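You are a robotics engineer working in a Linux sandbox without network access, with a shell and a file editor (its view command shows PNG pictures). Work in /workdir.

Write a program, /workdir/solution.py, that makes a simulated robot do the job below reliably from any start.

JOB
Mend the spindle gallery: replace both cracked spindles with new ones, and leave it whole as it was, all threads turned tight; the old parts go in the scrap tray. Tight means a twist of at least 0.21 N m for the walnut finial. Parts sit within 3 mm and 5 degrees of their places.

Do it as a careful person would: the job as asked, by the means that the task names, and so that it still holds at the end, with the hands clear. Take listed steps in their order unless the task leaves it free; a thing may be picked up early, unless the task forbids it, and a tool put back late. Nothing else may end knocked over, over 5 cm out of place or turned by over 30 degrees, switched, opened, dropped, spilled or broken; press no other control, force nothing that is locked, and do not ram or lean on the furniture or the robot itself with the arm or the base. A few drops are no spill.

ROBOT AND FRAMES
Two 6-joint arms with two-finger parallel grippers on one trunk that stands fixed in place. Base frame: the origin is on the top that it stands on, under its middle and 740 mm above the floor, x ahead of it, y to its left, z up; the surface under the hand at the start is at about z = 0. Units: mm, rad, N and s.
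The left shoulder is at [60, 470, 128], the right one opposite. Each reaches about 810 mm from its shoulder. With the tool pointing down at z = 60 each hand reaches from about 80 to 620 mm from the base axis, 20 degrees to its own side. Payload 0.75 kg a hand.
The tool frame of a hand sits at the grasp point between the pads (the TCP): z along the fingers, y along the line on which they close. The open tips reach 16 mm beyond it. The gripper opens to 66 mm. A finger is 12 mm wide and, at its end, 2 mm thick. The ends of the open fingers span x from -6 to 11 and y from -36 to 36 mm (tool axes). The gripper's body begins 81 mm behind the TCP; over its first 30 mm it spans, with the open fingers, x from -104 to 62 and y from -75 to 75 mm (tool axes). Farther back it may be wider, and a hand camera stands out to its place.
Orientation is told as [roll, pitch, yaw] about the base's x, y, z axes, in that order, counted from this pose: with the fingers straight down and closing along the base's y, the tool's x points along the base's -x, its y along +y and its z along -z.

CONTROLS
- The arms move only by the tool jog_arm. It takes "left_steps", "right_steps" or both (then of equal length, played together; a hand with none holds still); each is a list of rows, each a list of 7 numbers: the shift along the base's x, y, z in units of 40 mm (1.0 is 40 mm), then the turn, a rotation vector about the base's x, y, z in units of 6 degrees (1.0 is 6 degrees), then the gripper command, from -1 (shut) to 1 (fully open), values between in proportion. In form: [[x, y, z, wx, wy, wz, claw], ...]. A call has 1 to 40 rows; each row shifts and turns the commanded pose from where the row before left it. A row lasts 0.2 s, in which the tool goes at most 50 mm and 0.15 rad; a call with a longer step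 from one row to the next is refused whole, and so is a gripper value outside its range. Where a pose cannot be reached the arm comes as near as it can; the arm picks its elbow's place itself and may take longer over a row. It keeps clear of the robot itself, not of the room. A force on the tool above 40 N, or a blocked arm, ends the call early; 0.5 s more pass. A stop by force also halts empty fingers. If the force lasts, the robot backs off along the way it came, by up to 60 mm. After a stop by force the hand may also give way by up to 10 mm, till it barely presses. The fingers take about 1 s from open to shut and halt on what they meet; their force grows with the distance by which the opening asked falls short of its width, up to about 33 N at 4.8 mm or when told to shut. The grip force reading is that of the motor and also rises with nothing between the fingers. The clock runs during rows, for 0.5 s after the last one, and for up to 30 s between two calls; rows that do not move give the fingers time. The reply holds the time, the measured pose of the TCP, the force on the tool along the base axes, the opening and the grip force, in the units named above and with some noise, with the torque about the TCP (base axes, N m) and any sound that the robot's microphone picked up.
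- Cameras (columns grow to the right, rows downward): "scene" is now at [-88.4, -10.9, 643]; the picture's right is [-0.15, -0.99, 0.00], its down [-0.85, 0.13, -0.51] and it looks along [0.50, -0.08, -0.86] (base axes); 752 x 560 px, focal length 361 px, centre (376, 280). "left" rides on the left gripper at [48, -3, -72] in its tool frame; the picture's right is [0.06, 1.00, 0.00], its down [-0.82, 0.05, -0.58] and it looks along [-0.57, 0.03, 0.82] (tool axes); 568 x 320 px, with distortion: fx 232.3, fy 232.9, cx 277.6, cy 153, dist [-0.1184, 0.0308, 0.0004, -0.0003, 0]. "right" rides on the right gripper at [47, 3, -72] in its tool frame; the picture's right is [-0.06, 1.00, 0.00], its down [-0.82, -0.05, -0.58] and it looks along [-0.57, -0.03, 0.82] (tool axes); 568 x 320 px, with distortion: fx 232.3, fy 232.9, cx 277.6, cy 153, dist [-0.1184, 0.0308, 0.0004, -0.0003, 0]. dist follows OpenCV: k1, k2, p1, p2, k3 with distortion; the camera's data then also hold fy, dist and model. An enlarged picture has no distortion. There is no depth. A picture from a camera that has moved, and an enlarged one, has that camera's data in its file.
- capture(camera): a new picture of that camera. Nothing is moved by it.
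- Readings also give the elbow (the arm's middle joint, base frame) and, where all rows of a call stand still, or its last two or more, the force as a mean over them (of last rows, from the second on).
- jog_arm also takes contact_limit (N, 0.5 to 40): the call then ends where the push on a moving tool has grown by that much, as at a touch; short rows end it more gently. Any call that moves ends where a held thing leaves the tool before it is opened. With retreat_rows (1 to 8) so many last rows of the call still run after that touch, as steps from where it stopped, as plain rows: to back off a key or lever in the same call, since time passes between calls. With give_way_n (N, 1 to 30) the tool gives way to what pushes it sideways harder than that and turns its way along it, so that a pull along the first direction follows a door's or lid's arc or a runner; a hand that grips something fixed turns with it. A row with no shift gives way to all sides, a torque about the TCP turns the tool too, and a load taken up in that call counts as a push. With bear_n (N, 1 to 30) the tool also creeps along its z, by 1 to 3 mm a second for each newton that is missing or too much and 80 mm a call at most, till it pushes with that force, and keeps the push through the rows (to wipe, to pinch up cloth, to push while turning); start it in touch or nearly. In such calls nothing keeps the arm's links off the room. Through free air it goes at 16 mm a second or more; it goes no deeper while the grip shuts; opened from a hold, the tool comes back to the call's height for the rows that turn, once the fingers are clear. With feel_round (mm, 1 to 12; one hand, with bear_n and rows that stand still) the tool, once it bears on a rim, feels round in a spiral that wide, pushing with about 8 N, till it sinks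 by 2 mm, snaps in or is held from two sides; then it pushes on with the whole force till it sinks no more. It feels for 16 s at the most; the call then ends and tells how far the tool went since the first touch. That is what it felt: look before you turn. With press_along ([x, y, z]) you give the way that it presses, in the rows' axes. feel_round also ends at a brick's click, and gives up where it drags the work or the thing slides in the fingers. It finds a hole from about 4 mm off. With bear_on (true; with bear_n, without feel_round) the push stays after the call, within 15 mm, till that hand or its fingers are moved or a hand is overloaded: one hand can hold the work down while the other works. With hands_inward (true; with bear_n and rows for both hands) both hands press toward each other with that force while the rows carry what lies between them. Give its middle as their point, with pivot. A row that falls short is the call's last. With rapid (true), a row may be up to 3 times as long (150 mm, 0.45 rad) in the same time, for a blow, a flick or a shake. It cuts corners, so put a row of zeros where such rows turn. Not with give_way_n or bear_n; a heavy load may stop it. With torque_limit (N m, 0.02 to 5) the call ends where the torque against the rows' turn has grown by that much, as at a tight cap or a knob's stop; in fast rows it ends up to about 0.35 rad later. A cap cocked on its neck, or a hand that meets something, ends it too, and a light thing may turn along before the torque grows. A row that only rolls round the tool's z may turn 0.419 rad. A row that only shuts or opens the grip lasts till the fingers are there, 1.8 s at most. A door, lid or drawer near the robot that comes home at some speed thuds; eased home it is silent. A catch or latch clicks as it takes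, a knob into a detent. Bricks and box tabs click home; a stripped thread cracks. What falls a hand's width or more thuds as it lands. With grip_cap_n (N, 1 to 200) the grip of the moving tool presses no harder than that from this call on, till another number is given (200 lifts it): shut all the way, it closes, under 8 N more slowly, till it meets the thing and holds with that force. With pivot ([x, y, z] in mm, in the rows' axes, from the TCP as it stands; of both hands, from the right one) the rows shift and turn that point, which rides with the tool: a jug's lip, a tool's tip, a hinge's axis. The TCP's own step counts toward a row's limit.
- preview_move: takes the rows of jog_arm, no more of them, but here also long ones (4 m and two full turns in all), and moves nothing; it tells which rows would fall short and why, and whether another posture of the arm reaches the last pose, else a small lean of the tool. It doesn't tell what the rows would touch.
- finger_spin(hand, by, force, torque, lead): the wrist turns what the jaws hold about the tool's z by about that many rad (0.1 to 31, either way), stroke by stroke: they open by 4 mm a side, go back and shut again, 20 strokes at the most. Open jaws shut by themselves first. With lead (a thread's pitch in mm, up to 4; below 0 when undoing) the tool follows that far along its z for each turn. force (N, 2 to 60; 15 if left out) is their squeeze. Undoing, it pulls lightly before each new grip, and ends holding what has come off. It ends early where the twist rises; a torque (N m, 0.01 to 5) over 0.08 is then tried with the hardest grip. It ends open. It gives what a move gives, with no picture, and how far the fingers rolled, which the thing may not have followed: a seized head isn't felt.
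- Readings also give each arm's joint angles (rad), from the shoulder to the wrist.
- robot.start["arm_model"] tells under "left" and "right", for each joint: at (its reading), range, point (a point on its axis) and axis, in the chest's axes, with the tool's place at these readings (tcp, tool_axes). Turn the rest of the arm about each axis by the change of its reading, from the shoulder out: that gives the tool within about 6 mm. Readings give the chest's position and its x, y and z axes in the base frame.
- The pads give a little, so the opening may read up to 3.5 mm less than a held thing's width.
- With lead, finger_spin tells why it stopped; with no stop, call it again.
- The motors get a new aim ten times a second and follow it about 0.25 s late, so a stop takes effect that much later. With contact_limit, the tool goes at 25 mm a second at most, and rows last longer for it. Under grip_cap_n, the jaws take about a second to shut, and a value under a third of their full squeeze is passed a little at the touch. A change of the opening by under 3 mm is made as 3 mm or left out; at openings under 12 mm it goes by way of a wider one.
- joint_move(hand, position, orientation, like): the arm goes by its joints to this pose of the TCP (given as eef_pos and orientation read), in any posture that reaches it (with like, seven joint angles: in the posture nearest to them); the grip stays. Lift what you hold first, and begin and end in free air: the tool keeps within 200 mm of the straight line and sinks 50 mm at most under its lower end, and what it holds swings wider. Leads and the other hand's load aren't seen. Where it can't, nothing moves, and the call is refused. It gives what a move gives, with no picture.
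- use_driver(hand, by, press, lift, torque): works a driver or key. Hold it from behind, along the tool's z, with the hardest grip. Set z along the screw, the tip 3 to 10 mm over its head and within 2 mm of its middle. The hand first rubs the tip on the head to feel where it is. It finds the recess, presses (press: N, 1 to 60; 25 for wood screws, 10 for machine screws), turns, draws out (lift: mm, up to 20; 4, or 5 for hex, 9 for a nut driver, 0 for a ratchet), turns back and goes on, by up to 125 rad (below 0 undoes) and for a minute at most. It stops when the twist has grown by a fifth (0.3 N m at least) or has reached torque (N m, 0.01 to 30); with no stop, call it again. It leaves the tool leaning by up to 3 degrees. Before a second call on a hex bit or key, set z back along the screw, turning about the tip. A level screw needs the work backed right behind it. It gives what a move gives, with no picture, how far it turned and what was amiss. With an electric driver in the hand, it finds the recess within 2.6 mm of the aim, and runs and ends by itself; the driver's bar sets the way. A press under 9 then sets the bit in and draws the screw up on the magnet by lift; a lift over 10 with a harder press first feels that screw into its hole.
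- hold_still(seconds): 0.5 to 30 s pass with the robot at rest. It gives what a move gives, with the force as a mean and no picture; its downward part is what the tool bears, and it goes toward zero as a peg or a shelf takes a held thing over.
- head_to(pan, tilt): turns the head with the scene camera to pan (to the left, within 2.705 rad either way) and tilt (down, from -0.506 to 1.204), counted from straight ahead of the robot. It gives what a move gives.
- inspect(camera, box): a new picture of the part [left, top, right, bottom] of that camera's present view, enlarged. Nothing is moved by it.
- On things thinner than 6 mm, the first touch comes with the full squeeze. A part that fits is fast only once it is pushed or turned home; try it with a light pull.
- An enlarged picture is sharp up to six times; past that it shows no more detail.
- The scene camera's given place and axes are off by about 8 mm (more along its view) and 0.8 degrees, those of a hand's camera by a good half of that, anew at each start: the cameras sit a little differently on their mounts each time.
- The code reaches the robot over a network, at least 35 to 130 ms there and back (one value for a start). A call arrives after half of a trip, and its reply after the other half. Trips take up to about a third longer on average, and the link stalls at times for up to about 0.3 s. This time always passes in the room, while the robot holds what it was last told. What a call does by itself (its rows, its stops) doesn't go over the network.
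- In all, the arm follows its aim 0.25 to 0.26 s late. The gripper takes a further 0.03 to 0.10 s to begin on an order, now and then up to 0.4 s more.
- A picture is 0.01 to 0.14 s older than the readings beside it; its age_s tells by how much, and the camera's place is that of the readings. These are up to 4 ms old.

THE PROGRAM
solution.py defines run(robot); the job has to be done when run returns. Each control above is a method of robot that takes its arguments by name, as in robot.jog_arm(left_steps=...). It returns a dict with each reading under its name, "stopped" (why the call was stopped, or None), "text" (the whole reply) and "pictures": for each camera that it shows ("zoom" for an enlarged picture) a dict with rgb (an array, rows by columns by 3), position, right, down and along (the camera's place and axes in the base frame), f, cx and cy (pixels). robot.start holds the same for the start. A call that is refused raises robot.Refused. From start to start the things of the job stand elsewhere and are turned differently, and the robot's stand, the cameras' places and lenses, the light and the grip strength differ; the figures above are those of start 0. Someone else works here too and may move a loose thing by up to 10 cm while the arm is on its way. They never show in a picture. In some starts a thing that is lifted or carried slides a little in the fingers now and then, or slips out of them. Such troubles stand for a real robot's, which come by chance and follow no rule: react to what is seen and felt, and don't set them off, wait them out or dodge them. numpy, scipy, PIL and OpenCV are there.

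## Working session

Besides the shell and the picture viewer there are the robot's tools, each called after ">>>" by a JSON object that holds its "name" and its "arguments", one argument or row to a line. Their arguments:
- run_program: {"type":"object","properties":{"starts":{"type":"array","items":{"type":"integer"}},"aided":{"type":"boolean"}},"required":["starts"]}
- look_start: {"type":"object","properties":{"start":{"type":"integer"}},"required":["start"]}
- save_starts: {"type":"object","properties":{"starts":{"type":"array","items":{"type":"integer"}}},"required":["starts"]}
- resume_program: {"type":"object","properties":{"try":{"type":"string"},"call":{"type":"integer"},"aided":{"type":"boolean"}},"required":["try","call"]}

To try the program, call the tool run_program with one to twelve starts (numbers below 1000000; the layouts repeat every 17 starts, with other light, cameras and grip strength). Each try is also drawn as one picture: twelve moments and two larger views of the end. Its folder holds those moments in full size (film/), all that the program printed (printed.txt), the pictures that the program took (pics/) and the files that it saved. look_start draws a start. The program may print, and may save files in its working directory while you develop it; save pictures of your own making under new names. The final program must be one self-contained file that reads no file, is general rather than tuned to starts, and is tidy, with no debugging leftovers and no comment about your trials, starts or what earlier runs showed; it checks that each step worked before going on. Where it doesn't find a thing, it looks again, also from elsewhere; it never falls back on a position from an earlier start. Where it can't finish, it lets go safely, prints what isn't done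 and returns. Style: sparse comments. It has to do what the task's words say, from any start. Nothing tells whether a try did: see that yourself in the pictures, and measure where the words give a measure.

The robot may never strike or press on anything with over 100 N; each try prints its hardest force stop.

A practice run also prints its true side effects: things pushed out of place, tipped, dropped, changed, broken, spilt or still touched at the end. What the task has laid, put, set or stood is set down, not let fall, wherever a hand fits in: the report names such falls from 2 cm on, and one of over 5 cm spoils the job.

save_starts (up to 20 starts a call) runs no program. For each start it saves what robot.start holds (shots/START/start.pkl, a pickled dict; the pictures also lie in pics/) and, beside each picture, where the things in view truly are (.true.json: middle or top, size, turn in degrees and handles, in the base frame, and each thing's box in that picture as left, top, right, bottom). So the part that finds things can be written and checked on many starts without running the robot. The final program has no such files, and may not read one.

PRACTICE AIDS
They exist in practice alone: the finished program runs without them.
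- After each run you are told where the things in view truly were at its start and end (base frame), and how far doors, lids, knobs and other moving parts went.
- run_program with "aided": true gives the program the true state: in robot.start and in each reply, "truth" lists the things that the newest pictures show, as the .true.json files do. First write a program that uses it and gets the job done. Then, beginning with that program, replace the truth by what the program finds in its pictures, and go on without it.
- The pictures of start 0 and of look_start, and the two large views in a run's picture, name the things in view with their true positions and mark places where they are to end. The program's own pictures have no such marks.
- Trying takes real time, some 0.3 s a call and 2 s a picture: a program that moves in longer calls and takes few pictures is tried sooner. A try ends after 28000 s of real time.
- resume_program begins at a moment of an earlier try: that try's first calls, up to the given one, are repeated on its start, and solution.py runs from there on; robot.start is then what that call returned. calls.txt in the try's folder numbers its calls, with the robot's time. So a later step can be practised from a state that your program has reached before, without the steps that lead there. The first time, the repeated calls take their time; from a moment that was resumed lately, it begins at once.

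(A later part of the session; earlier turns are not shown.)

```bash
cd /workdir && cat src/d_find.py src/d2_seek.py
```

```text
# ---------------------------------------------------------------- the bench

class Bench:
    """What stands where, kept up to date by the cameras; and the arms' ways between those things."""

    def __init__(self, robot):
        self.robot, self.belief = robot, Belief()
        self.arms = self.left, self.right = [Arm(robot, side, self.belief) for side in ("left", "right")]
        self.head = Node("head")
        self.eye = Node("scene camera", parent=self.head)
        self.belief.loosen(self.eye, spread(9, 0.9, 0.9))
        self.stand = Node("stand", shapes=STAND)
        self.base = Node("gallery", shapes=BASE)
        self.rail = Node("handrail", pose(UP * RAIL_SEAT), RAIL, self.base)
        self.finial = Node("finial", pose(UP * RAIL_TOP), FINIAL, self.base)
        self.spindles = {x: Node("spindle", pose((x, 0, BASE_TOP - TENON)), SPINDLE, self.base) for x in SLOTS}
        self.holder, self.tray = Node("holder", shapes=HOLDER), Node("scrap tray", shapes=TRAY)
        self.leaflet = Node("leaflet", shapes=LEAFLET)
        self.parts = [self.rail, self.finial, *self.spindles.values()]
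        self.placed, self.strays = [self.stand], []

    def group(self, thing):
        """The thing with all that rides on it."""
        return [thing] + [p for p in self.parts if thing in p.chain()[1:]]

    def things(self):
        known = self.placed + [arm.hand for arm in self.arms]
        return self.placed + [p for p in self.parts if p.chain()[-1] in known and p not in self.placed]

    def forget(self, thing):
        self.placed, self.strays = ([t for t in things if t is not thing] for things in (self.placed, self.strays))

    def other(self, arm):
        return self.left if arm is self.right else self.right

    def held(self, arm):
        return [p for p in self.parts if p.parent is arm.hand]

    # ------------------------------------------------------------ seeing

    def view(self, arm=None, around=None, pic=None):
        """A picture from this hand's camera, or else the scene camera; enlarged around some points."""
        name, camera = (arm.side, arm.camera) if arm else ("scene", self.eye)
        if around is not None:
            whole = arm.whole if arm else self.whole
            uv = whole.project(around)
            low, high = np.clip(uv.min(0), 0, whole.size), np.clip(uv.max(0), 0, whole.size)
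            half = whole.size / 2 * np.clip(((high - low) / whole.size).max(), 1 / 6, 1)
            centre = np.clip((low + high) / 2, half, whole.size - half)
            box = [int(v) for v in np.r_[centre - half, centre + half].round()]
            pic = self.robot.inspect(camera=name, box=box)["pictures"]["zoom"]
            nominal = arm.read @ arm.lens if arm else self.head.T
            camera = Node("zoom", inv(nominal) @ camera_pose(pic), parent=camera)
        elif pic is None:
            pic = self.robot.capture(camera=name)["pictures"][name]
        view = View(pic, camera)
        if around is None and not arm:
            self.head.T, self.whole = camera_pose(pic), view
        for other in self.arms:
            if other is not arm:
                for P in other.parts():
                    view.cover_hull(P)
        for side in (1, -1) if arm else ():
            near, far = (view.project(apply(arm.hand.T, finger_corners(arm.width, side, n))) for n in (38, 60))
            out = unit(view.project(apply(arm.hand.T, [0, 60 * side, -10])) - view.project(apply(arm.hand.T, [0, 0, -10])))
            down = unit(far[4] - near[3])
            view.cover(np.vstack([near[0] + 3000 * out + 600 * down, near[:4], far[4], far[4] + 3000 * down]))
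        return view

    def fit(self, views, things, least=0.6, coarse=True):
        """Fit the things to the views; undo it, and give None, unless that share of their edges is found."""
        saved = self.belief.save()
        fit = Fit(self.belief, views, things, [t for t in self.things() if t is not self.stand], coarse)
        count, share = fit.support()
        if count >= 20 and share >= least:
            return fit
        self.belief.restore(saved)
        return None

    def find_fingers(self, arm, pic):
        """Measure where the hand's camera sits, from the fingertips in its picture."""
        arm.whole = View(pic, arm.camera)
        tips = Node("fingers", None, [Wire(finger_corners(arm.width, side)) for side in (1, -1)], arm.hand)
        return self.fit([arm.whole], [tips], 0.8)

    def best_fit(self, thing, views, poses, cov, least=0.6):
        """Try a loose thing in each of these poses, and keep the one that the views bear out best, if any."""
        start, old = self.belief.save(), thing.T
        best, best_score = None, 0.0
        for T in poses:
            for _ in range(2):  # again from the place found, so that a poor guess does not bend the camera's pose
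                thing.T = T
                self.belief.reset(thing, hinged(cov, -T[:3, :3] @ middle(thing)) if thing in self.parts else cov)
                fit = self.fit(views, self.group(thing), least)
                if not fit:
                    break
                found, uv, T = self.belief.save(), views[0].project(thing.at), thing.T
                self.belief.restore(start)
                T = pose(views[0].on_plane(uv, T[2, 3])[0], T[:3, :3])
            if fit:
                count, share = fit.support()
                whole = sum(len(Outline(view, self.group(thing)).P) for view in views)
                print("     guess", thing.name, thing.at, "%d %.2f %d" % (count, share, whole))  #D
                if count > 0.4 * whole and 2 * count - count / share > best_score:
                    best, best_score = found, 2 * count - count / share
                if count > 0.85 * whole and thing not in self.parts:
                    break
        self.belief.restore(start)
        thing.T = old
        if best:
            self.belief.restore(best)
        return best is not None

    # ------------------------------------------------------------ moving

    def clearance(self, arm, q, width=None, ignore=(), other_arm=None):
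        """Least distance of the arm, and of what it holds, from the bench and the things."""
        held = [top for part in self.held(arm) for top in self.group(part)]
        T = arm.forward(q + arm.error) @ inv(arm.hand.T)
        *parts, upper = [apply(T @ p.world, surface(p)) for p in held if p not in ignore] + arm.parts(q, width)
        P = np.vstack(parts + [upper])
        gap = P[:, 2].min() + (10 if ignore else 0)
        if other_arm is not None:
            gap = min(gap, cdist(P, other_arm).min() - 10)
        for thing in self.things():
            if thing not in held and thing not in ignore:
                near = P[:-len(upper)] if thing is self.stand else P[np.linalg.norm(P - thing.at, axis=1) < radius(thing) + min(gap, 60)]
                gap = min(gap, thing.distance(near).min(initial=np.inf))
        return min(gap, 60.0)

    def choose(self, arm, options, tool, width, ignore, rise=25.0, enough=10.0):
        """The first option whose tool pose is within reach and has room; else the one with the most room."""
        best, most = None, 1.0
        for option in options:
            T = tool(*option)
            q = arm.solve(T, 12)
            if q is not None and abs(q[5]) < 2.8 and arm.solve(shifted(T, UP * rise), 12) is not None:
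                room = self.clearance(arm, q, width, ignore)
                if room >= enough:
                    return option
                if room > most:
                    best, most = option, room
        if best is None:
            raise OutOfReach(f"the {arm.side} hand has no room or no reach there")
        return best

    def above(self, arm, T, height):
        """T raised by this height, leaning as much as the reach needs."""
        out = heading(arm.azimuth(T[:3, 3]))
        foot = ([(T @ part.T)[:3, 3] for part in self.held(arm)] + [T[:3, 3]])[0]
        for lean in np.arange(0, 40, 3) * DEG:
            for axis in (np.cross(out, UP), out, -out):
                high = shifted(about(foot, axis * lean) @ T, UP * height)
                if arm.solve(high, 8) is not None:
                    return high
        raise OutOfReach(f"the {arm.side} hand cannot get above {T[:3, 3].round()}")

    def lift(self, arm, height):
        steps = [shifted(arm.hand.T, UP * min(height, 28))]
        if height > 28:
            try:
                steps.append(self.above(arm, arm.hand.T, height))
            except OutOfReach:
                steps.append(shifted(arm.hand.T, UP * height))
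        arm.move(*steps, step=3.0 if height < 50 else 6.0, learn=False)

    def route_gap(self, arm, route):
        """By how much a route through these joint readings keeps the wanted distance, or fails to."""
        path = np.vstack([np.linspace(a, b, int((np.abs(b - a) / [0.03, 0.03, 0.04, 0.08, 0.08, 0.12]).max()) + 2)
                          for a, b in zip(route, route[1:])])
        far = [np.abs(path - q) @ [400, 400, 300, 100, 150, 50] for q in (route[0], route[-1])]
        other = np.vstack(self.other(arm).parts())
        ends = [self.clearance(arm, q, other_arm=other) for q in (route[0], route[-1])]
        wanted = np.minimum(30, np.minimum(*(e - 2 + 0.15 * d for e, d in zip(ends, far))))
        worst = np.inf
        for i in np.random.default_rng(0).permutation(len(path)):
            worst = min(worst, self.clearance(arm, path[i], other_arm=other) - wanted[i])
            if worst < -15:
                break
        return worst

    def travel(self, arm, T):
        """Take the hand to a pose in free air, over whatever is in the way."""
        goal = arm.solve(T)
        if goal is None:
            raise OutOfReach(f"the {arm.side} hand cannot reach {T[:3, 3].round()}")
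        rng = np.random.default_rng(0)
        best, best_gap = None, -np.inf
        for n in range(60):
            route = [arm.q, goal]
            if n:
                rise = 0.12 * n if n < 4 else rng.uniform(0.05, 0.6)
                vias = [q + [0, -rise, 0.45 * rise, 0, 0, 0] + (n >= 4) * rng.normal(0, 0.12, 6) for q in route]
                for via, end in zip(vias, route):
                    backward = max(0.0, min(-0.4, end[1]) - via[1])
                    via[[1, 2, 5]] = via[1] + backward, via[2] - backward, end[5]
                if min(arm.margin(q) for q in vias) < min(0, arm.margin(arm.q)):
                    continue
                route = [arm.q, *vias, goal]
            gap = self.route_gap(arm, route)
            if gap > best_gap:
                best, best_gap = route, gap
            if gap >= 0:
                break
        if best_gap < -15:
            raise OutOfReach(f"the {arm.side} hand has no free way to {T[:3, 3].round()}")
        stopped = arm.swing(*best[1:])
        if stopped:
            raise Trouble(f"the {arm.side} arm was stopped on its way: {stopped}")
        arm.anchor()

    def park(self, *arms):
        for arm in arms:
            side = np.sign(arm.shoulder[1])
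            T = tool_pose([320, 430 * side, 320], -0.2 * side)
            if np.linalg.norm(arm.hand.at - T[:3, 3]) > 30:
                self.travel(arm, T)


# ---------------------------------------------------------------- finding

LYING = pose(R=turn([0, np.pi / 2, 0]))
QUARTERS = np.array([(200, 250, 0), (200, -250, 0), (420, 150, 0), (420, -150, 0)], float)


class Finder(Bench):
    """Measuring things where they should be, and searching for them where they are not."""

    def look(self, arm, thing, zoom=None, more=()):
        """Measure a thing, and what the hand holds, with the hand's camera."""
        root, held = thing.chain()[-1], self.held(arm)
        things = [t for t in self.group(root) if t.shapes and t not in held] + held
        views = [self.view(arm)] + ([] if zoom is None else [self.view(arm, zoom)]) + list(more)
        for wide in (False, True):
            saved = self.belief.save()
            if root in self.placed:
                self.belief.loosen(root, flat(7, 3) if wide else flat(0.3, 0.1))
            if wide:
                self.belief.loosen(arm.hand, np.eye(6) * 0.006 ** 2)
                for part in things:
                    if isinstance(part.parent, Hand):
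                        self.belief.loosen(part, in_fingers(part, 4, 5, 0.5))
            fit = self.fit(views, things, 0.5)
            fit and print("   agree", *["%s %d/%.2f" % (t.name[:4], *fit.support(t)) for t in [thing] + held])  #D
            if fit and fit.agrees(*self.group(thing)) and all(fit.agrees(t) for t in held):
                return fit
            self.belief.restore(saved)
        return None

    def find(self, arm, thing, zoom=None, more=()):
        if not self.look(arm, thing, zoom, more):
            raise Trouble(f"the {thing.name} is not where it was")

    def hover(self, P, height, swing=0.0):
        """Bring a hand's camera to where it sees most of these points from that high. Gives the arm."""
        target = P.mean(0)
        things = [t for t in self.things() if t.distance(target[None])[0] > 0 and t is not self.stand]

        def tool(arm, yaw, lean):
            T = tool_pose([0, 0, 0], yaw, lean)
            C = T @ arm.lens
            return shifted(T, target - C[:3, 3] + C[:3, 2] * height / C[2, 2])

        def unseen(option):
            C = tool(*option) @ option[0].lens
            uv = option[0].whole.pixel(apply(inv(C), P))
            return round(4 * (hidden(P, C[:3, 3], things) | ~option[0].whole.sees(uv, 25)).mean())

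        for arm in sorted(self.arms, key=lambda a: np.linalg.norm(a.shoulder - target) + 100 * len(self.held(a))):
            options = [(arm, yaw, lean * DEG) for yaw in turns(arm.azimuth(target) + swing, 30) for lean in (-15, 0, 15)]
            with contextlib.suppress(OutOfReach):
                option = self.choose(arm, sorted(options, key=unseen), tool, OPEN_WIDTH, (), 0, 30)
                self.park(self.other(arm))
                self.travel(arm, tool(*option))
                if not self.held(arm):
                    arm.grip(OPEN_WIDTH)
                return arm
        return None

    def views_of(self, P):
        """Pictures of some points: from the scene camera, then from a hand on ever new sides."""
        self.park(*self.arms)
        yield self.view(around=P)
        for swing in (0.0, 1.5, -1.5):
            if arm := self.hover(P, 320, swing):
                yield self.view(arm)

    def guesses(self, thing, view, centres):
        """Poses in which a view may show a thing that rests on the bench."""
        if thing is self.leaflet:
            centres = grid(np.arange(380, 760, 8.0), np.arange(-250, 250, 8.0), [0.0])
            return sweep(view, LEAFLET_FACE, view.tint("pale"), centres, np.arange(-135, -45, 3) * DEG)
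        upright = np.eye(4)
        rests = {"gallery": [((300, 32, RAIL_TOP) if self.rail.parent is thing else (300, 44, BASE_TOP), upright)],
                 "holder": [((184, 96, HOLDER_TOP), upright)], "scrap tray": [((130, 190, 30), upright)],
                 "handrail": [((300, 32, 18), upright), ((300, 18, 32), rolled(self.rail, np.pi / 2))],
                 "spindle": [((96, 15, 9.5), LYING)], "finial": [((28, 28, 16.5), upright)]}[thing.name]
        tint = view.tint("red" if thing is self.tray else "wood")
        yaws = yaw_of(thing.T) + np.arange(-90, 90, 180 if thing is self.finial else 4) * DEG
        return [T @ (on_bench(thing, rest) if thing in self.parts else rest)
                for size, rest in rests for T in sweep(view, rectangle(*size), tint, centres, yaws)]

    def slack(self, thing):
        """How far a thing may be from a guess at its pose. A fallen part may lie on another one, or lean on it."""
        if thing not in self.parts:
            return flat(12, 4)
        return spread(8, 0, 15, 8) if thing is self.finial else spread(8, 6, 4, 8)

    def unexplained(self, view, thing):
        return view.without([t for t in self.things() if thing not in t.chain() and t is not self.stand])

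    def examine(self, part):
        """Look at a stray part from close by, and settle which way up it lies. Tells whether it is there."""
        P = apply(part.world, surface(part))
        arm = self.hover(P, 270 if part is self.rail else 190)
        around = (P[:, None] + grid((-25, 25), (-25, 25), [0.0])).reshape(-1, 3)
        views = [self.unexplained(self.view(a, around), part) for a in [arm] * bool(arm) + [None]]
        poses = [part.T @ rolled(part, k * np.pi / 2) for k in range(4 if part is self.rail else 1)]
        if part is self.finial:
            centre = apply(part.T, middle(part))
            poses = [shifted(T, centre) @ pose(-middle(part)) for T in [pose()] + [pose(yaw=a) @ LYING for a in turns(0, 45)]]
        found = self.best_fit(part, views, poses, self.slack(part) / 3)
        say("   examined", part.name, found, apply(part.T, middle(part)), part.T[:3, 2], part.T[:3, 0]); truth(self.robot, part.name)  #D
        return found

    def still_there(self, thing, view):
        saved = self.belief.save()
        self.belief.loosen(thing, flat(4, 2))
        if self.fit([view], self.group(thing), 0.7 if thing is self.tray else 0.8):
            return True
        self.belief.restore(saved)
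        return False

    def locate(self, thing):
        """Find a loose thing: where it was, else near there, else anywhere on the bench. Tells whether it did."""
        last, known, small = thing.T, thing in self.placed, thing in self.parts
        centres = grid(np.arange(20, 640, 5.0), np.arange(-520, 520, 5.0), [0.0])
        centres = centres[np.min([np.linalg.norm(centres - arm.shoulder, axis=1) for arm in self.arms], axis=0) < 680]
        views = [] if small else [self.plain]
        if thing is not self.leaflet:
            square = grid((-170, 170), (-170, 170), [0.0])
            places = [thing.at * [1, 1, 0]] * (known or small) + list(QUARTERS)
            views = itertools.chain(views, *(self.views_of(p + square) for p in places))
        for view in views:
            thing.T = last
            if known and self.still_there(thing, view):
                return True
            if thing is self.tray:
                self.parts = [p for p in self.parts if p.parent is not thing]
            view = self.unexplained(view, thing)
            fallen = [shifted(last, -UP * h) for h in np.arange(0, last[2, 3] + 8, 15.0)] * (known or small)
            if self.best_fit(thing, [view], fallen + self.guesses(thing, view, centres), self.slack(thing)):
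                self.forget(thing)
                self.placed = self.placed + [thing]
                say("   located", thing.name, last[:3, 3], thing.at, "%.0f %.0f" % (yaw_of(last) / DEG, yaw_of(thing.T) / DEG)) if known or small else None  #D
                if not small or self.examine(thing):
                    self.strays = self.strays + [thing] * small
                    return True
                self.forget(thing)
                known = False
                centres = centres[np.linalg.norm((centres - apply(thing.T, middle(thing)))[:, :2], axis=1) > 25]
        thing.T = last
        return False
```

```bash
cd /workdir && cat src/e_hand.py; sed -n 1,200p src/f_job.py
```

```text
# ---------------------------------------------------------------- handling

WEIGHT = {"finial": 0.15, "handrail": 1.2, "spindle": 0.15, "gallery": 4.6}
OPENING = {"finial": 55, "handrail": 55, "spindle": 36}
PAD_MIDDLE, LOWEST_LEAN = 2.5, 36 * DEG


def grasp_at(p, yaw, lean=0.0, short=0.0):
    """The tool pose with the middle of the pads at p, or so much short of it."""
    return tool_pose(p, yaw, lean) @ pose([-PAD_MIDDLE, 0, -short])


def upright_at(in_hand, p, yaw):
    """The tool pose, with this yaw, that holds a round part upright at p."""
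    back = inv(in_hand)
    return pose(p, yaw=yaw - tool_yaw(back)) @ back


def laid(part, in_hand):
    """The pose, over the origin, in which a part held that way is put down; and that in which it then rests."""
    tool = inv(in_hand)
    axis, lean = unit(np.cross(tool[:3, 2], -UP)), lean_of(tool)
    rest = np.pi / 2 * ((lean + 34 * DEG) // (np.pi / 2))
    down = np.clip(rest, lean - LOWEST_LEAN, lean + LOWEST_LEAN)
    return [on_bench(part, pose(R=turn(axis * angle))) for angle in (down, rest)]


class Handler(Finder):
    """Taking, passing on and putting down."""

    def settle(self, arm, thing, goal, tolerance):
        """Correct the hand till the camera sees it at the pose that goal() gives."""
        for _ in range(3):
            self.find(arm, thing)
            miss = arm.hand.at - goal()[:3, 3]
            arm.home(goal(), tolerance)
            print("   miss", miss, arm.hand.at - goal()[:3, 3])  #D
            if np.linalg.norm(miss) < 3 * tolerance:
                break

    def reach_for(self, arm, thing, grasp, width, tolerance=1.0):
        self.park(self.other(arm))
        arm.grip(width)
        self.travel(arm, self.above(arm, grasp(), 100))
        self.find(arm, thing)
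        arm.home(self.above(arm, grasp(), 41), 2.0, 12.0)
        self.find(arm, thing)
        arm.move(shifted(grasp(), UP * 25), grasp(), step=5.0)
        self.settle(arm, thing, grasp, tolerance)

    def shut_on(self, arm, thing, size):
        width = arm.grip(0)
        if not size - 5 < width < size + 2:
            arm.grip(size + 18)
            raise Trouble(f"the fingers closed to {width:.0f} mm at the {thing.name}")

    def take(self, arm, part, G, size):
        """Pick up a part; G is the tool's pose in the part's frame, size the part's width there."""
        self.reach_for(arm, part, lambda: part.world @ G, OPENING[part.name], 0.7)
        self.shut_on(arm, part, size)
        self.own(arm, part)
        self.lift(arm, 135 if part.name == "spindle" else 42)

    def own(self, arm, part):
        """From now on the part rides in this hand; a spindle counts its held end as its top."""
        root = part.chain()[-1]
        if root in self.placed:
            self.belief.loosen(root, flat(1, 0.5))
        part.attach(arm.hand)
        if part.name == "spindle" and inv(part.T)[2, 3] < 40:
            part.T = part.T @ rolled(part, np.pi)
        self.forget(part)
        self.belief.reset(part, in_fingers(part, 1.0, 1.5, 0.7 * (part is self.rail)))
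        arm.load = WEIGHT[part.name]

    def let_go(self, arm, part, width, parent, T):
        arm.press(0)
        arm.grip(width)
        self.disown(arm, part, parent, T)

    def disown(self, arm, part, parent, T):
        part.parent, part.T, arm.load = parent, T, 0.0
        self.belief.fix(part)
        if parent is None:
            self.placed = self.placed + [part]
        self.belief.loosen(part.chain()[-1], flat(1.5, 0.7 * (part is not self.finial or parent is not None)))

    # ------------------------------------------------------------ from hand to hand

    def meetings(self, giver, part, grasps):
        """Poses at which one hand can hold a part out to the other, each with the grasp that this one takes."""
        taker, mine = self.other(giver), inv(part.T)
        toward = unit(taker.shoulder - giver.shoulder)
        hand = apply(mine, np.vstack(hand_parts(round(giver.width))))
        ways = []
        for rank, G, size in grasps:
            apart = unit(mine[:3, 2] - G[:3, 2])
            if apart @ mine[:3, 2] > 0.5 and cdist(hand, apply(G, np.vstack(hand_parts(60)))).min() > 14:
                side = unit(np.cross(apart, mine[:3, 2] + 0.01 * mine[:3, 0]))
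                R = np.array([toward, -UP, np.cross(UP, toward)]).T @ np.array([apart, np.cross(side, apart), side])
                for angle in turns(0, 20):
                    M = pose(R=turn(toward * angle) @ R) @ pose(-(mine[:3, 3] + G[:3, 3]) / 2)
                    tools = np.array([M @ mine, M @ G])
                    if tools[:, 2, 2].max() < 0.1:
                        ways.append((rank + (tools[:, 2, 2] + 0.3 * tools[:, 2, 0]).sum() / 2, M, G, size))
        for _, M, G, size in sorted(ways, key=lambda way: way[0])[:150]:
            for z, x, y in grid((240, 290, 400, 500), (250, 200, 320), (-40, 20, -100)):
                T = shifted(M, (x, y, z))
                q = taker.solve(T @ G, 12)
                if q is not None and abs(q[5]) < 2.8 and taker.solve(T @ G @ pose(-UP * 80), 12) is not None:
                    yield T @ mine, G, size

    def hand_over(self, giver, part, grasps):
        taker = self.other(giver)
        self.park(taker)
        T, G, size = self.choose(giver, self.meetings(giver, part, grasps), lambda T, *_: T, giver.width, (), 0, 30)
        print("   meet", T[:3, 3], T[:3, 2], (T @ part.T @ G)[:3, 2], G[:3, 3], G[:3, 2])  #D

        def grasp(short=0.0):
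            return part.world @ G @ pose(-UP * short)

        self.travel(giver, T)
        self.belief.loosen(part, in_fingers(part, 2, 3))
        self.find(giver, part)
        taker.grip(60)
        self.travel(taker, grasp(80))
        self.find(taker, part)
        taker.move(grasp(30))
        self.find(taker, part)
        taker.move(grasp(), step=5)
        self.settle(taker, part, grasp, 1.5)
        self.shut_on(taker, part, size)
        giver.load = 0.0
        self.own(taker, part)
        giver.grip(giver.width + 28)
        giver.move(giver.hand.T @ pose(-UP * 45), step=6)
        self.park(giver)

    # ------------------------------------------------------------ onto the bench

    def room_map(self, heights, things):
        """For places on the bench, the distance to the things that reach up to these heights."""
        xs, ys = np.arange(-100, 700, 5.0), np.arange(-600, 600, 5.0)
        cells = grid(xs, ys, [0.0])
        gaps = np.min([t.distance(cells + UP * z) for t in things for z in heights], axis=0)
        room = 5 * cv2.distanceTransform((gaps > 3).reshape(len(xs), -1).astype(np.uint8), cv2.DIST_L2, 5)
        return lambda P: View.read(room, np.stack([P[..., 1] - ys[0], P[..., 0] - xs[0]], -1) / 5)

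    def free_spots(self, arms, part, reserved):
        """Places for a part on bare bench top within reach of these arms, the best first."""
        things = [t for t in self.placed if t is not part] + list(reserved)
        low, tall = self.room_map((5, 20), things), self.room_map((80, 125), things)
        long = part is self.rail
        foot = grid(np.linspace(-150, 150, 21), (-16, 16), [0.0]) if long else np.zeros((0, 3))
        foot = np.vstack([foot, grid((-20, 20), (-40, 0, 40), [0.0])])
        body = grid(np.linspace(-95, 95, 5), np.linspace(-75, 75, 5), [0.0])
        centres = grid(np.arange(70, 520, 10.0), np.arange(-400, 400, 10.0), [0.0])
        out = (centres[:, None] - [arm.shoulder for arm in arms])[..., :2]
        reach = np.linalg.norm(out, axis=2)
        ok = ((reach > 260) & (reach < 410 + 100 * len(arms)) & (out[..., 0] > reach * np.cos(INWARD_LIMIT - 0.08))).all(1)
        centres, stretch = centres[ok], np.maximum(reach[ok] - 510, 0).sum(1)
        found = []
        for yaw in np.arange(0, 180, 10 if long else 30) * DEG:
            P, Q = (centres[:, None] + apply(pose(yaw=yaw), points) for points in (foot, body))
            room = np.minimum(low(P).min(1), tall(Q).min(1) + 5)
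            uv = self.plain.project(np.hstack([P, Q]))
            bare = (self.plain.read(self.bare, uv) / 255 * self.plain.sees(uv)).mean(1)
            cost = 0.3 * np.linalg.norm(centres - self.base.at, axis=1) + stretch - 6 * np.minimum(room, 45) - 600 * bare
            found += [(c, p, yaw) for c, p, r, g in zip(cost, centres, room, bare) if r > 14 and g > 0.6]
        return [pose(p, yaw=yaw) for _, p, yaw in sorted(found, key=lambda f: f[0])[:400]]

    def spot_for(self, arm, part, in_hand, user, reserved=()):
        """Where an arm can lay down a part that it holds that way, for the user arm to take up later."""
        down, rest = laid(part, in_hand)
        spots = [spot @ pose(yaw=k * np.pi) for spot in self.free_spots({arm, user}, part, reserved) for k in (0, 1)]
        if part is self.finial and tilt_of(rest) > 1:  # its top toward the arm, so that the next grasp can stand it up
            spots = [spot for spot in spots if (spot @ rest)[:3, 2] @ heading(user.azimuth(spot[:3, 3])) < -0.6]
        return self.choose(arm, [(spot,) for spot in spots], lambda spot: spot @ down @ inv(in_hand), 55, [part], 25, 15)[0]

    def put_aside(self, arm, part, user, reserved=()):
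        self.park(self.other(arm))
        spot = self.spot_for(arm, part, part.T, user, reserved)
        print("   spot", spot[:3, 3], yaw_of(spot) / DEG)  #D
        self.travel(arm, self.above(arm, spot @ laid(part, part.T)[0] @ inv(part.T), 40))
        self.belief.loosen(part, in_fingers(part, 2, 2))
        self.find(arm, part)
        down, rest = laid(part, part.T)
        arm.home(shifted(spot @ down @ inv(part.T), UP * 18), 1.5)
        touched = arm.touch_down(35)
        print("   down", part.at)  #D
        if not touched or apply(part.world, surface(part))[:, 2].min() > 14:
            raise Trouble(f"the {part.name} does not come down on the bench")
        spot = part.world @ inv(down)
        self.let_go(arm, part, 54, None, pose(spot[:3, 3] * [1, 1, 0], yaw=yaw_of(spot)) @ rest)
        self.belief.loosen(arm.hand, np.diag([0, 0.006, 0.006, 0, 0, 0]) ** 2)
        self.lift(arm, 45)
        if arm is user and tilt_of(down) < 3 * DEG:
            return self.find(arm, part)
        self.strays = self.strays + [part]
        if not self.examine(part):
            raise Trouble(f"the {part.name} has not stayed where it was put")


# ---------------------------------------------------------------- the job

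FINIAL_GRIP, RAIL_GRIP, COLLAR_GRIP = 22.5, 20.0, 104.0
LEANS = [a * DEG for a in (0, 10, 20, 30, -10)]
ROLL_LIMIT = 2.85
PITCH, SURELY_ON, THREAD_LENGTH = 1.25, 6.9, 7.5
TIGHT = 0.37  # N m as the motors read it, friction included
MOST_STEPS, MOST_TROUBLES = 90, 8


class Repair(Handler):
    def __init__(self, robot):
        super().__init__(robot)
        self.cracked, self.spares, self.stud_arm = [], [], self.left
        self.home, self.plain, self.bare = np.eye(4), None, 0
        self.in_doubt, self.tight, self.done = True, False, False
        for arm in self.arms:
            self.find_fingers(arm, robot.start["pictures"][arm.side])

    # ------------------------------------------------------------ what is where

    def back_off(self, arm):
        """Take the hand up and out of the way, with what it still holds."""
        for part in self.held(arm):
            if arm.width < 3:
                part.attach(None)
                self.belief.fix(part)
                arm.load = 0.0
                say("LOST", part.name, part.at, arm.hand.at)  #D
        if self.held(arm):
            self.unthread(arm)
        elif arm.claw == -1:
            arm.press(0)
            arm.grip(arm.width + 20)
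        if not self.held(arm) and self.clearance(arm, arm.q) < 20:
            arm.move(arm.hand.T @ pose(-UP * 45), step=5.0, learn=False)
        if arm.hand.at[2] < 250:
            self.lift(arm, 270 - arm.hand.at[2])

    def take_stock(self):
        """Clear the hands away and see afresh where everything is."""
        arms = sorted(self.arms, key=lambda a: len(self.held(a)))
        for arm in arms:
            self.back_off(arm)
        self.park(*arms)
        self.plain, before = self.view(), self.base.T
        self.bare = np.maximum(self.bare, 255 * self.plain.tint("grey")).astype(np.uint8)
        for thing in [self.base, self.holder, self.tray, self.leaflet] + [p for p in self.parts if p.parent is None]:
            if not self.locate(thing) and thing is not self.leaflet:
                raise Trouble(f"the {thing.name} is nowhere to be seen")
            if thing is self.base and np.linalg.norm(thing.at - before[:3, 3]) > 25:
                self.home = thing.T @ inv(before) @ self.home
        for part in self.strays:
            self.settle_stray(part)
        for arm in self.arms:
            for part in self.held(arm):
                self.belief.loosen(part, in_fingers(part, 5, 12, 0.5))
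                self.find(arm, part)
        self.in_doubt = False

    def settle_stray(self, part):
        """A part that has come to rest in its right place needs no picking up."""
        at = apply(inv(self.base.world), part.at) - UP * RAIL_TOP
        inside = apply(inv(self.tray.world), apply(part.world, surface(part)))
        if part is self.finial and np.linalg.norm(at - UP * 6) < 6:
            part.attach(self.base, self.base.world @ pose(UP * (RAIL_TOP + at[2])))
            self.belief.reset(part, spread(0, 0, 0, 1.5))
            self.forget(part)
        elif part in self.cracked and (np.abs(inside.mean(0)) < [60, 90, 30]).all() and inside[:, 2].max() < 45:
            part.attach(self.tray)
            self.belief.reset(part, flat(3, 2))
            self.forget(part)

    def gallery_box(self):
        return apply(self.base.world, grid((-160, 160), (-50, 50), (0, 180)))

    def survey(self):
        """Measure the gallery, and find the two new spindles in their holder."""
        self.fit([self.view(around=self.gallery_box())], self.group(self.base))
        spares = [Node("spindle", pose((x, y, HOLDER_TOP - TENON)), SPINDLE, self.holder) for x, y in HOLDER_SLOTS]
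        for view in self.views_of(apply(self.holder.world, grid((-100, 100), (-50, 50), (0, 130)))):
            self.fit([view], [self.holder])
            shares = {}
            for spare in spares:
                outline = Outline(view, [spare])
                offset, clear = outline.search(view.project(outline.placed(outline.P)), 2.0)
                shares[spare] = ((np.abs(offset) < 2.0) & (clear > 0.25)).sum() / max(40, len(offset))
            print("   spares", np.array(list(shares.values())))  #D
            best = sorted(spares, key=shares.get)[-2:]
            if shares[best[0]] > 0.55:
                break
        else:
            raise Trouble("there are no two new spindles to be seen")
        self.spares, self.parts = best, self.parts + best
        self.fit([view], self.group(self.holder))
        arm = min(self.arms, key=lambda a: self.upright_reach(a, self.base.at))
        self.stud_arm, out = self.other(arm), arm.azimuth(self.base.at)
        self.travel(arm, self.above(arm, tool_pose(self.base.at - 40 * heading(out), out), 270))
        self.look(arm, self.base)

    def find_cracked(self):
        """The two spindles that are greyer than the others."""
        for view in self.views_of(self.gallery_box()):
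            self.fit([view], self.group(self.base))
            warmth = {}
            for spindle in self.spindles.values():
                P = apply(spindle.world, grid((-3, 0, 3), (-3, 0, 3), np.arange(30, 112, 6.0)))
                uv = view.project(P)
                seen = view.sees(uv) & ~hidden(P, view.camera.at, [t for t in self.group(self.base) if t is not spindle])
                if seen.sum() > 10:
                    r, _, b = view.read(view.smooth, uv[seen]).T + 4
                    warmth[spindle] = np.median(np.log(r / b))
            print("   warmth", np.array(list(warmth.values())))  #D
            order = sorted(warmth, key=warmth.get)
            if len(order) > 3 and np.argmax(np.diff([warmth[s] for s in order])) == 1:
                self.cracked = order[:2]
                return
        raise Trouble("the cracked spindles cannot be told from the sound ones")

    def check_result(self):
        for view in self.views_of(self.gallery_box()):
            fit = self.fit([view], self.group(self.base))
            if fit and all(fit.agrees(part) for part in self.group(self.base)):
                self.done = True
                return self.park(*self.arms)
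        raise Trouble("the gallery does not look whole")

    # ------------------------------------------------------------ the gallery

    def upright_reach(self, arm, p):
        """By how many mm the arm can work upright over the place p."""
        out = (p - arm.shoulder)[..., :2]
        reach = np.linalg.norm(out, axis=-1)
        inward = np.arccos(out[..., 0] / reach) - arm.error[0]
        return np.minimum(np.minimum(533 - reach, reach - 230), (INWARD_LIMIT - 0.015 - inward) * reach)

    def spare_reach(self, arm, shift=0.0):
        """By how many mm the work on a gallery shifted that way is within reach, with this arm at the stud."""
        slots = [x for x in SLOTS if self.spindles[x] in self.cracked and not self.swapped()]
        return np.min([self.upright_reach(arm, self.base.at + shift)] +
                      [self.upright_reach(self.left, self.slot(x) + shift) + 110 for x in slots], axis=0)

    def carry_gallery(self, arm, shift, swing=0.0):
        """Take the whole gallery by its finial, or else its stud, and set it down a little further on."""
        base = self.base
        top, size = (UP * (RAIL_TOP + FINIAL_GRIP), 33) if self.finial.parent is base else (UP * (STUD_TOP + 8), 8)
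        options = [(yaw, lean * DEG) for lean in (0, 8, 16, 24, 32) for yaw in turns(arm.azimuth(base.at))]
        options = [(yaw, lean) for yaw, lean in options
                   if arm.solve(grasp_at(base.at + shift + top + UP * 25, yaw + swing, lean), 8) is not None]
        option = self.choose(arm, options, lambda *o: grasp_at(base.at + top, *o), size + 22, [self.finial, base], 25, 3)
        self.reach_for(arm, base, lambda: grasp_at(base.at + top, *option), size + 22)
        self.shut_on(arm, base, size)
        start = arm.hand.T
        end = shifted(about(base.at, UP * swing) @ start, shift)
        try:
            arm.load = WEIGHT[base.name]
            arm.move(shifted(start, UP * 10), step=2.0, learn=False)
            arm.move(shifted(end, UP * 10), step=4.0, learn=False)
            arm.move(end, step=1.5, learn=False)
        finally:
            arm.load = 0.0
            moved = arm.hand.T @ inv(start) @ shifted(base.T, top)
            base.T = pose(moved[:3, 3] * [1, 1, 0], yaw=yaw_of(moved))
            self.belief.loosen(base, flat(4, 3))
        arm.move(shifted(end, -UP * 2), step=1.5, learn=False)
        arm.grip(size + 25)
        self.lift(arm, 45)
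        self.find(arm, base)
        print("   carried", shift, base.at, yaw_of(base.T) / DEG)  #D

    def free_shifts(self, shifts, swing=0.0):
        """Those of these shifts that take the gallery past everything else."""
        room = self.room_map((5, 20), [t for t in self.placed if t is not self.base])
        outline = np.vstack([grid(np.linspace(-150, 150, 16), (-22, 22), [0.0]), grid((-126, -98, 98, 126), (-48, 48), [0.0])])
        gaps = [room(apply(self.base.world @ pose(yaw=k * swing), outline) + k * shifts[:, None]).min(1)
                for k in (0, 0.25, 0.5, 0.75, 1)]
        return shifts[np.min(gaps, axis=0) >= np.minimum(20, gaps[0] - 2)]

    def bring_within_reach(self):
        shifts = self.free_shifts(grid(np.arange(-160, 161, 5.0), np.arange(-160, 161, 5.0), [0.0]))
        arms = self.arms if self.finial.parent is self.base else [self.stud_arm]
        ways = [(shift, arm) for arm in arms for shift in shifts[self.spare_reach(arm, shifts) > 25]]
        if not ways:
            raise Trouble("the gallery cannot be brought within reach")
        shift, self.stud_arm = min(ways, key=lambda way: np.linalg.norm(way[0]))
        if shift.any():
            self.carry_gallery(self.stud_arm, shift)

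    def way_home(self):
        return self.home[:3, 3] - self.base.at, wrap(yaw_of(self.home) - yaw_of(self.base.T))

    def put_back(self):
        shift, swing = self.way_home()
        shifts = self.free_shifts(shift * np.linspace(0.85, 0.25, 7)[:, None], swing)
        if not len(shifts):
            raise Trouble("the gallery's way back is not free")
        self.carry_gallery(self.stud_arm, shifts[0], swing)
```

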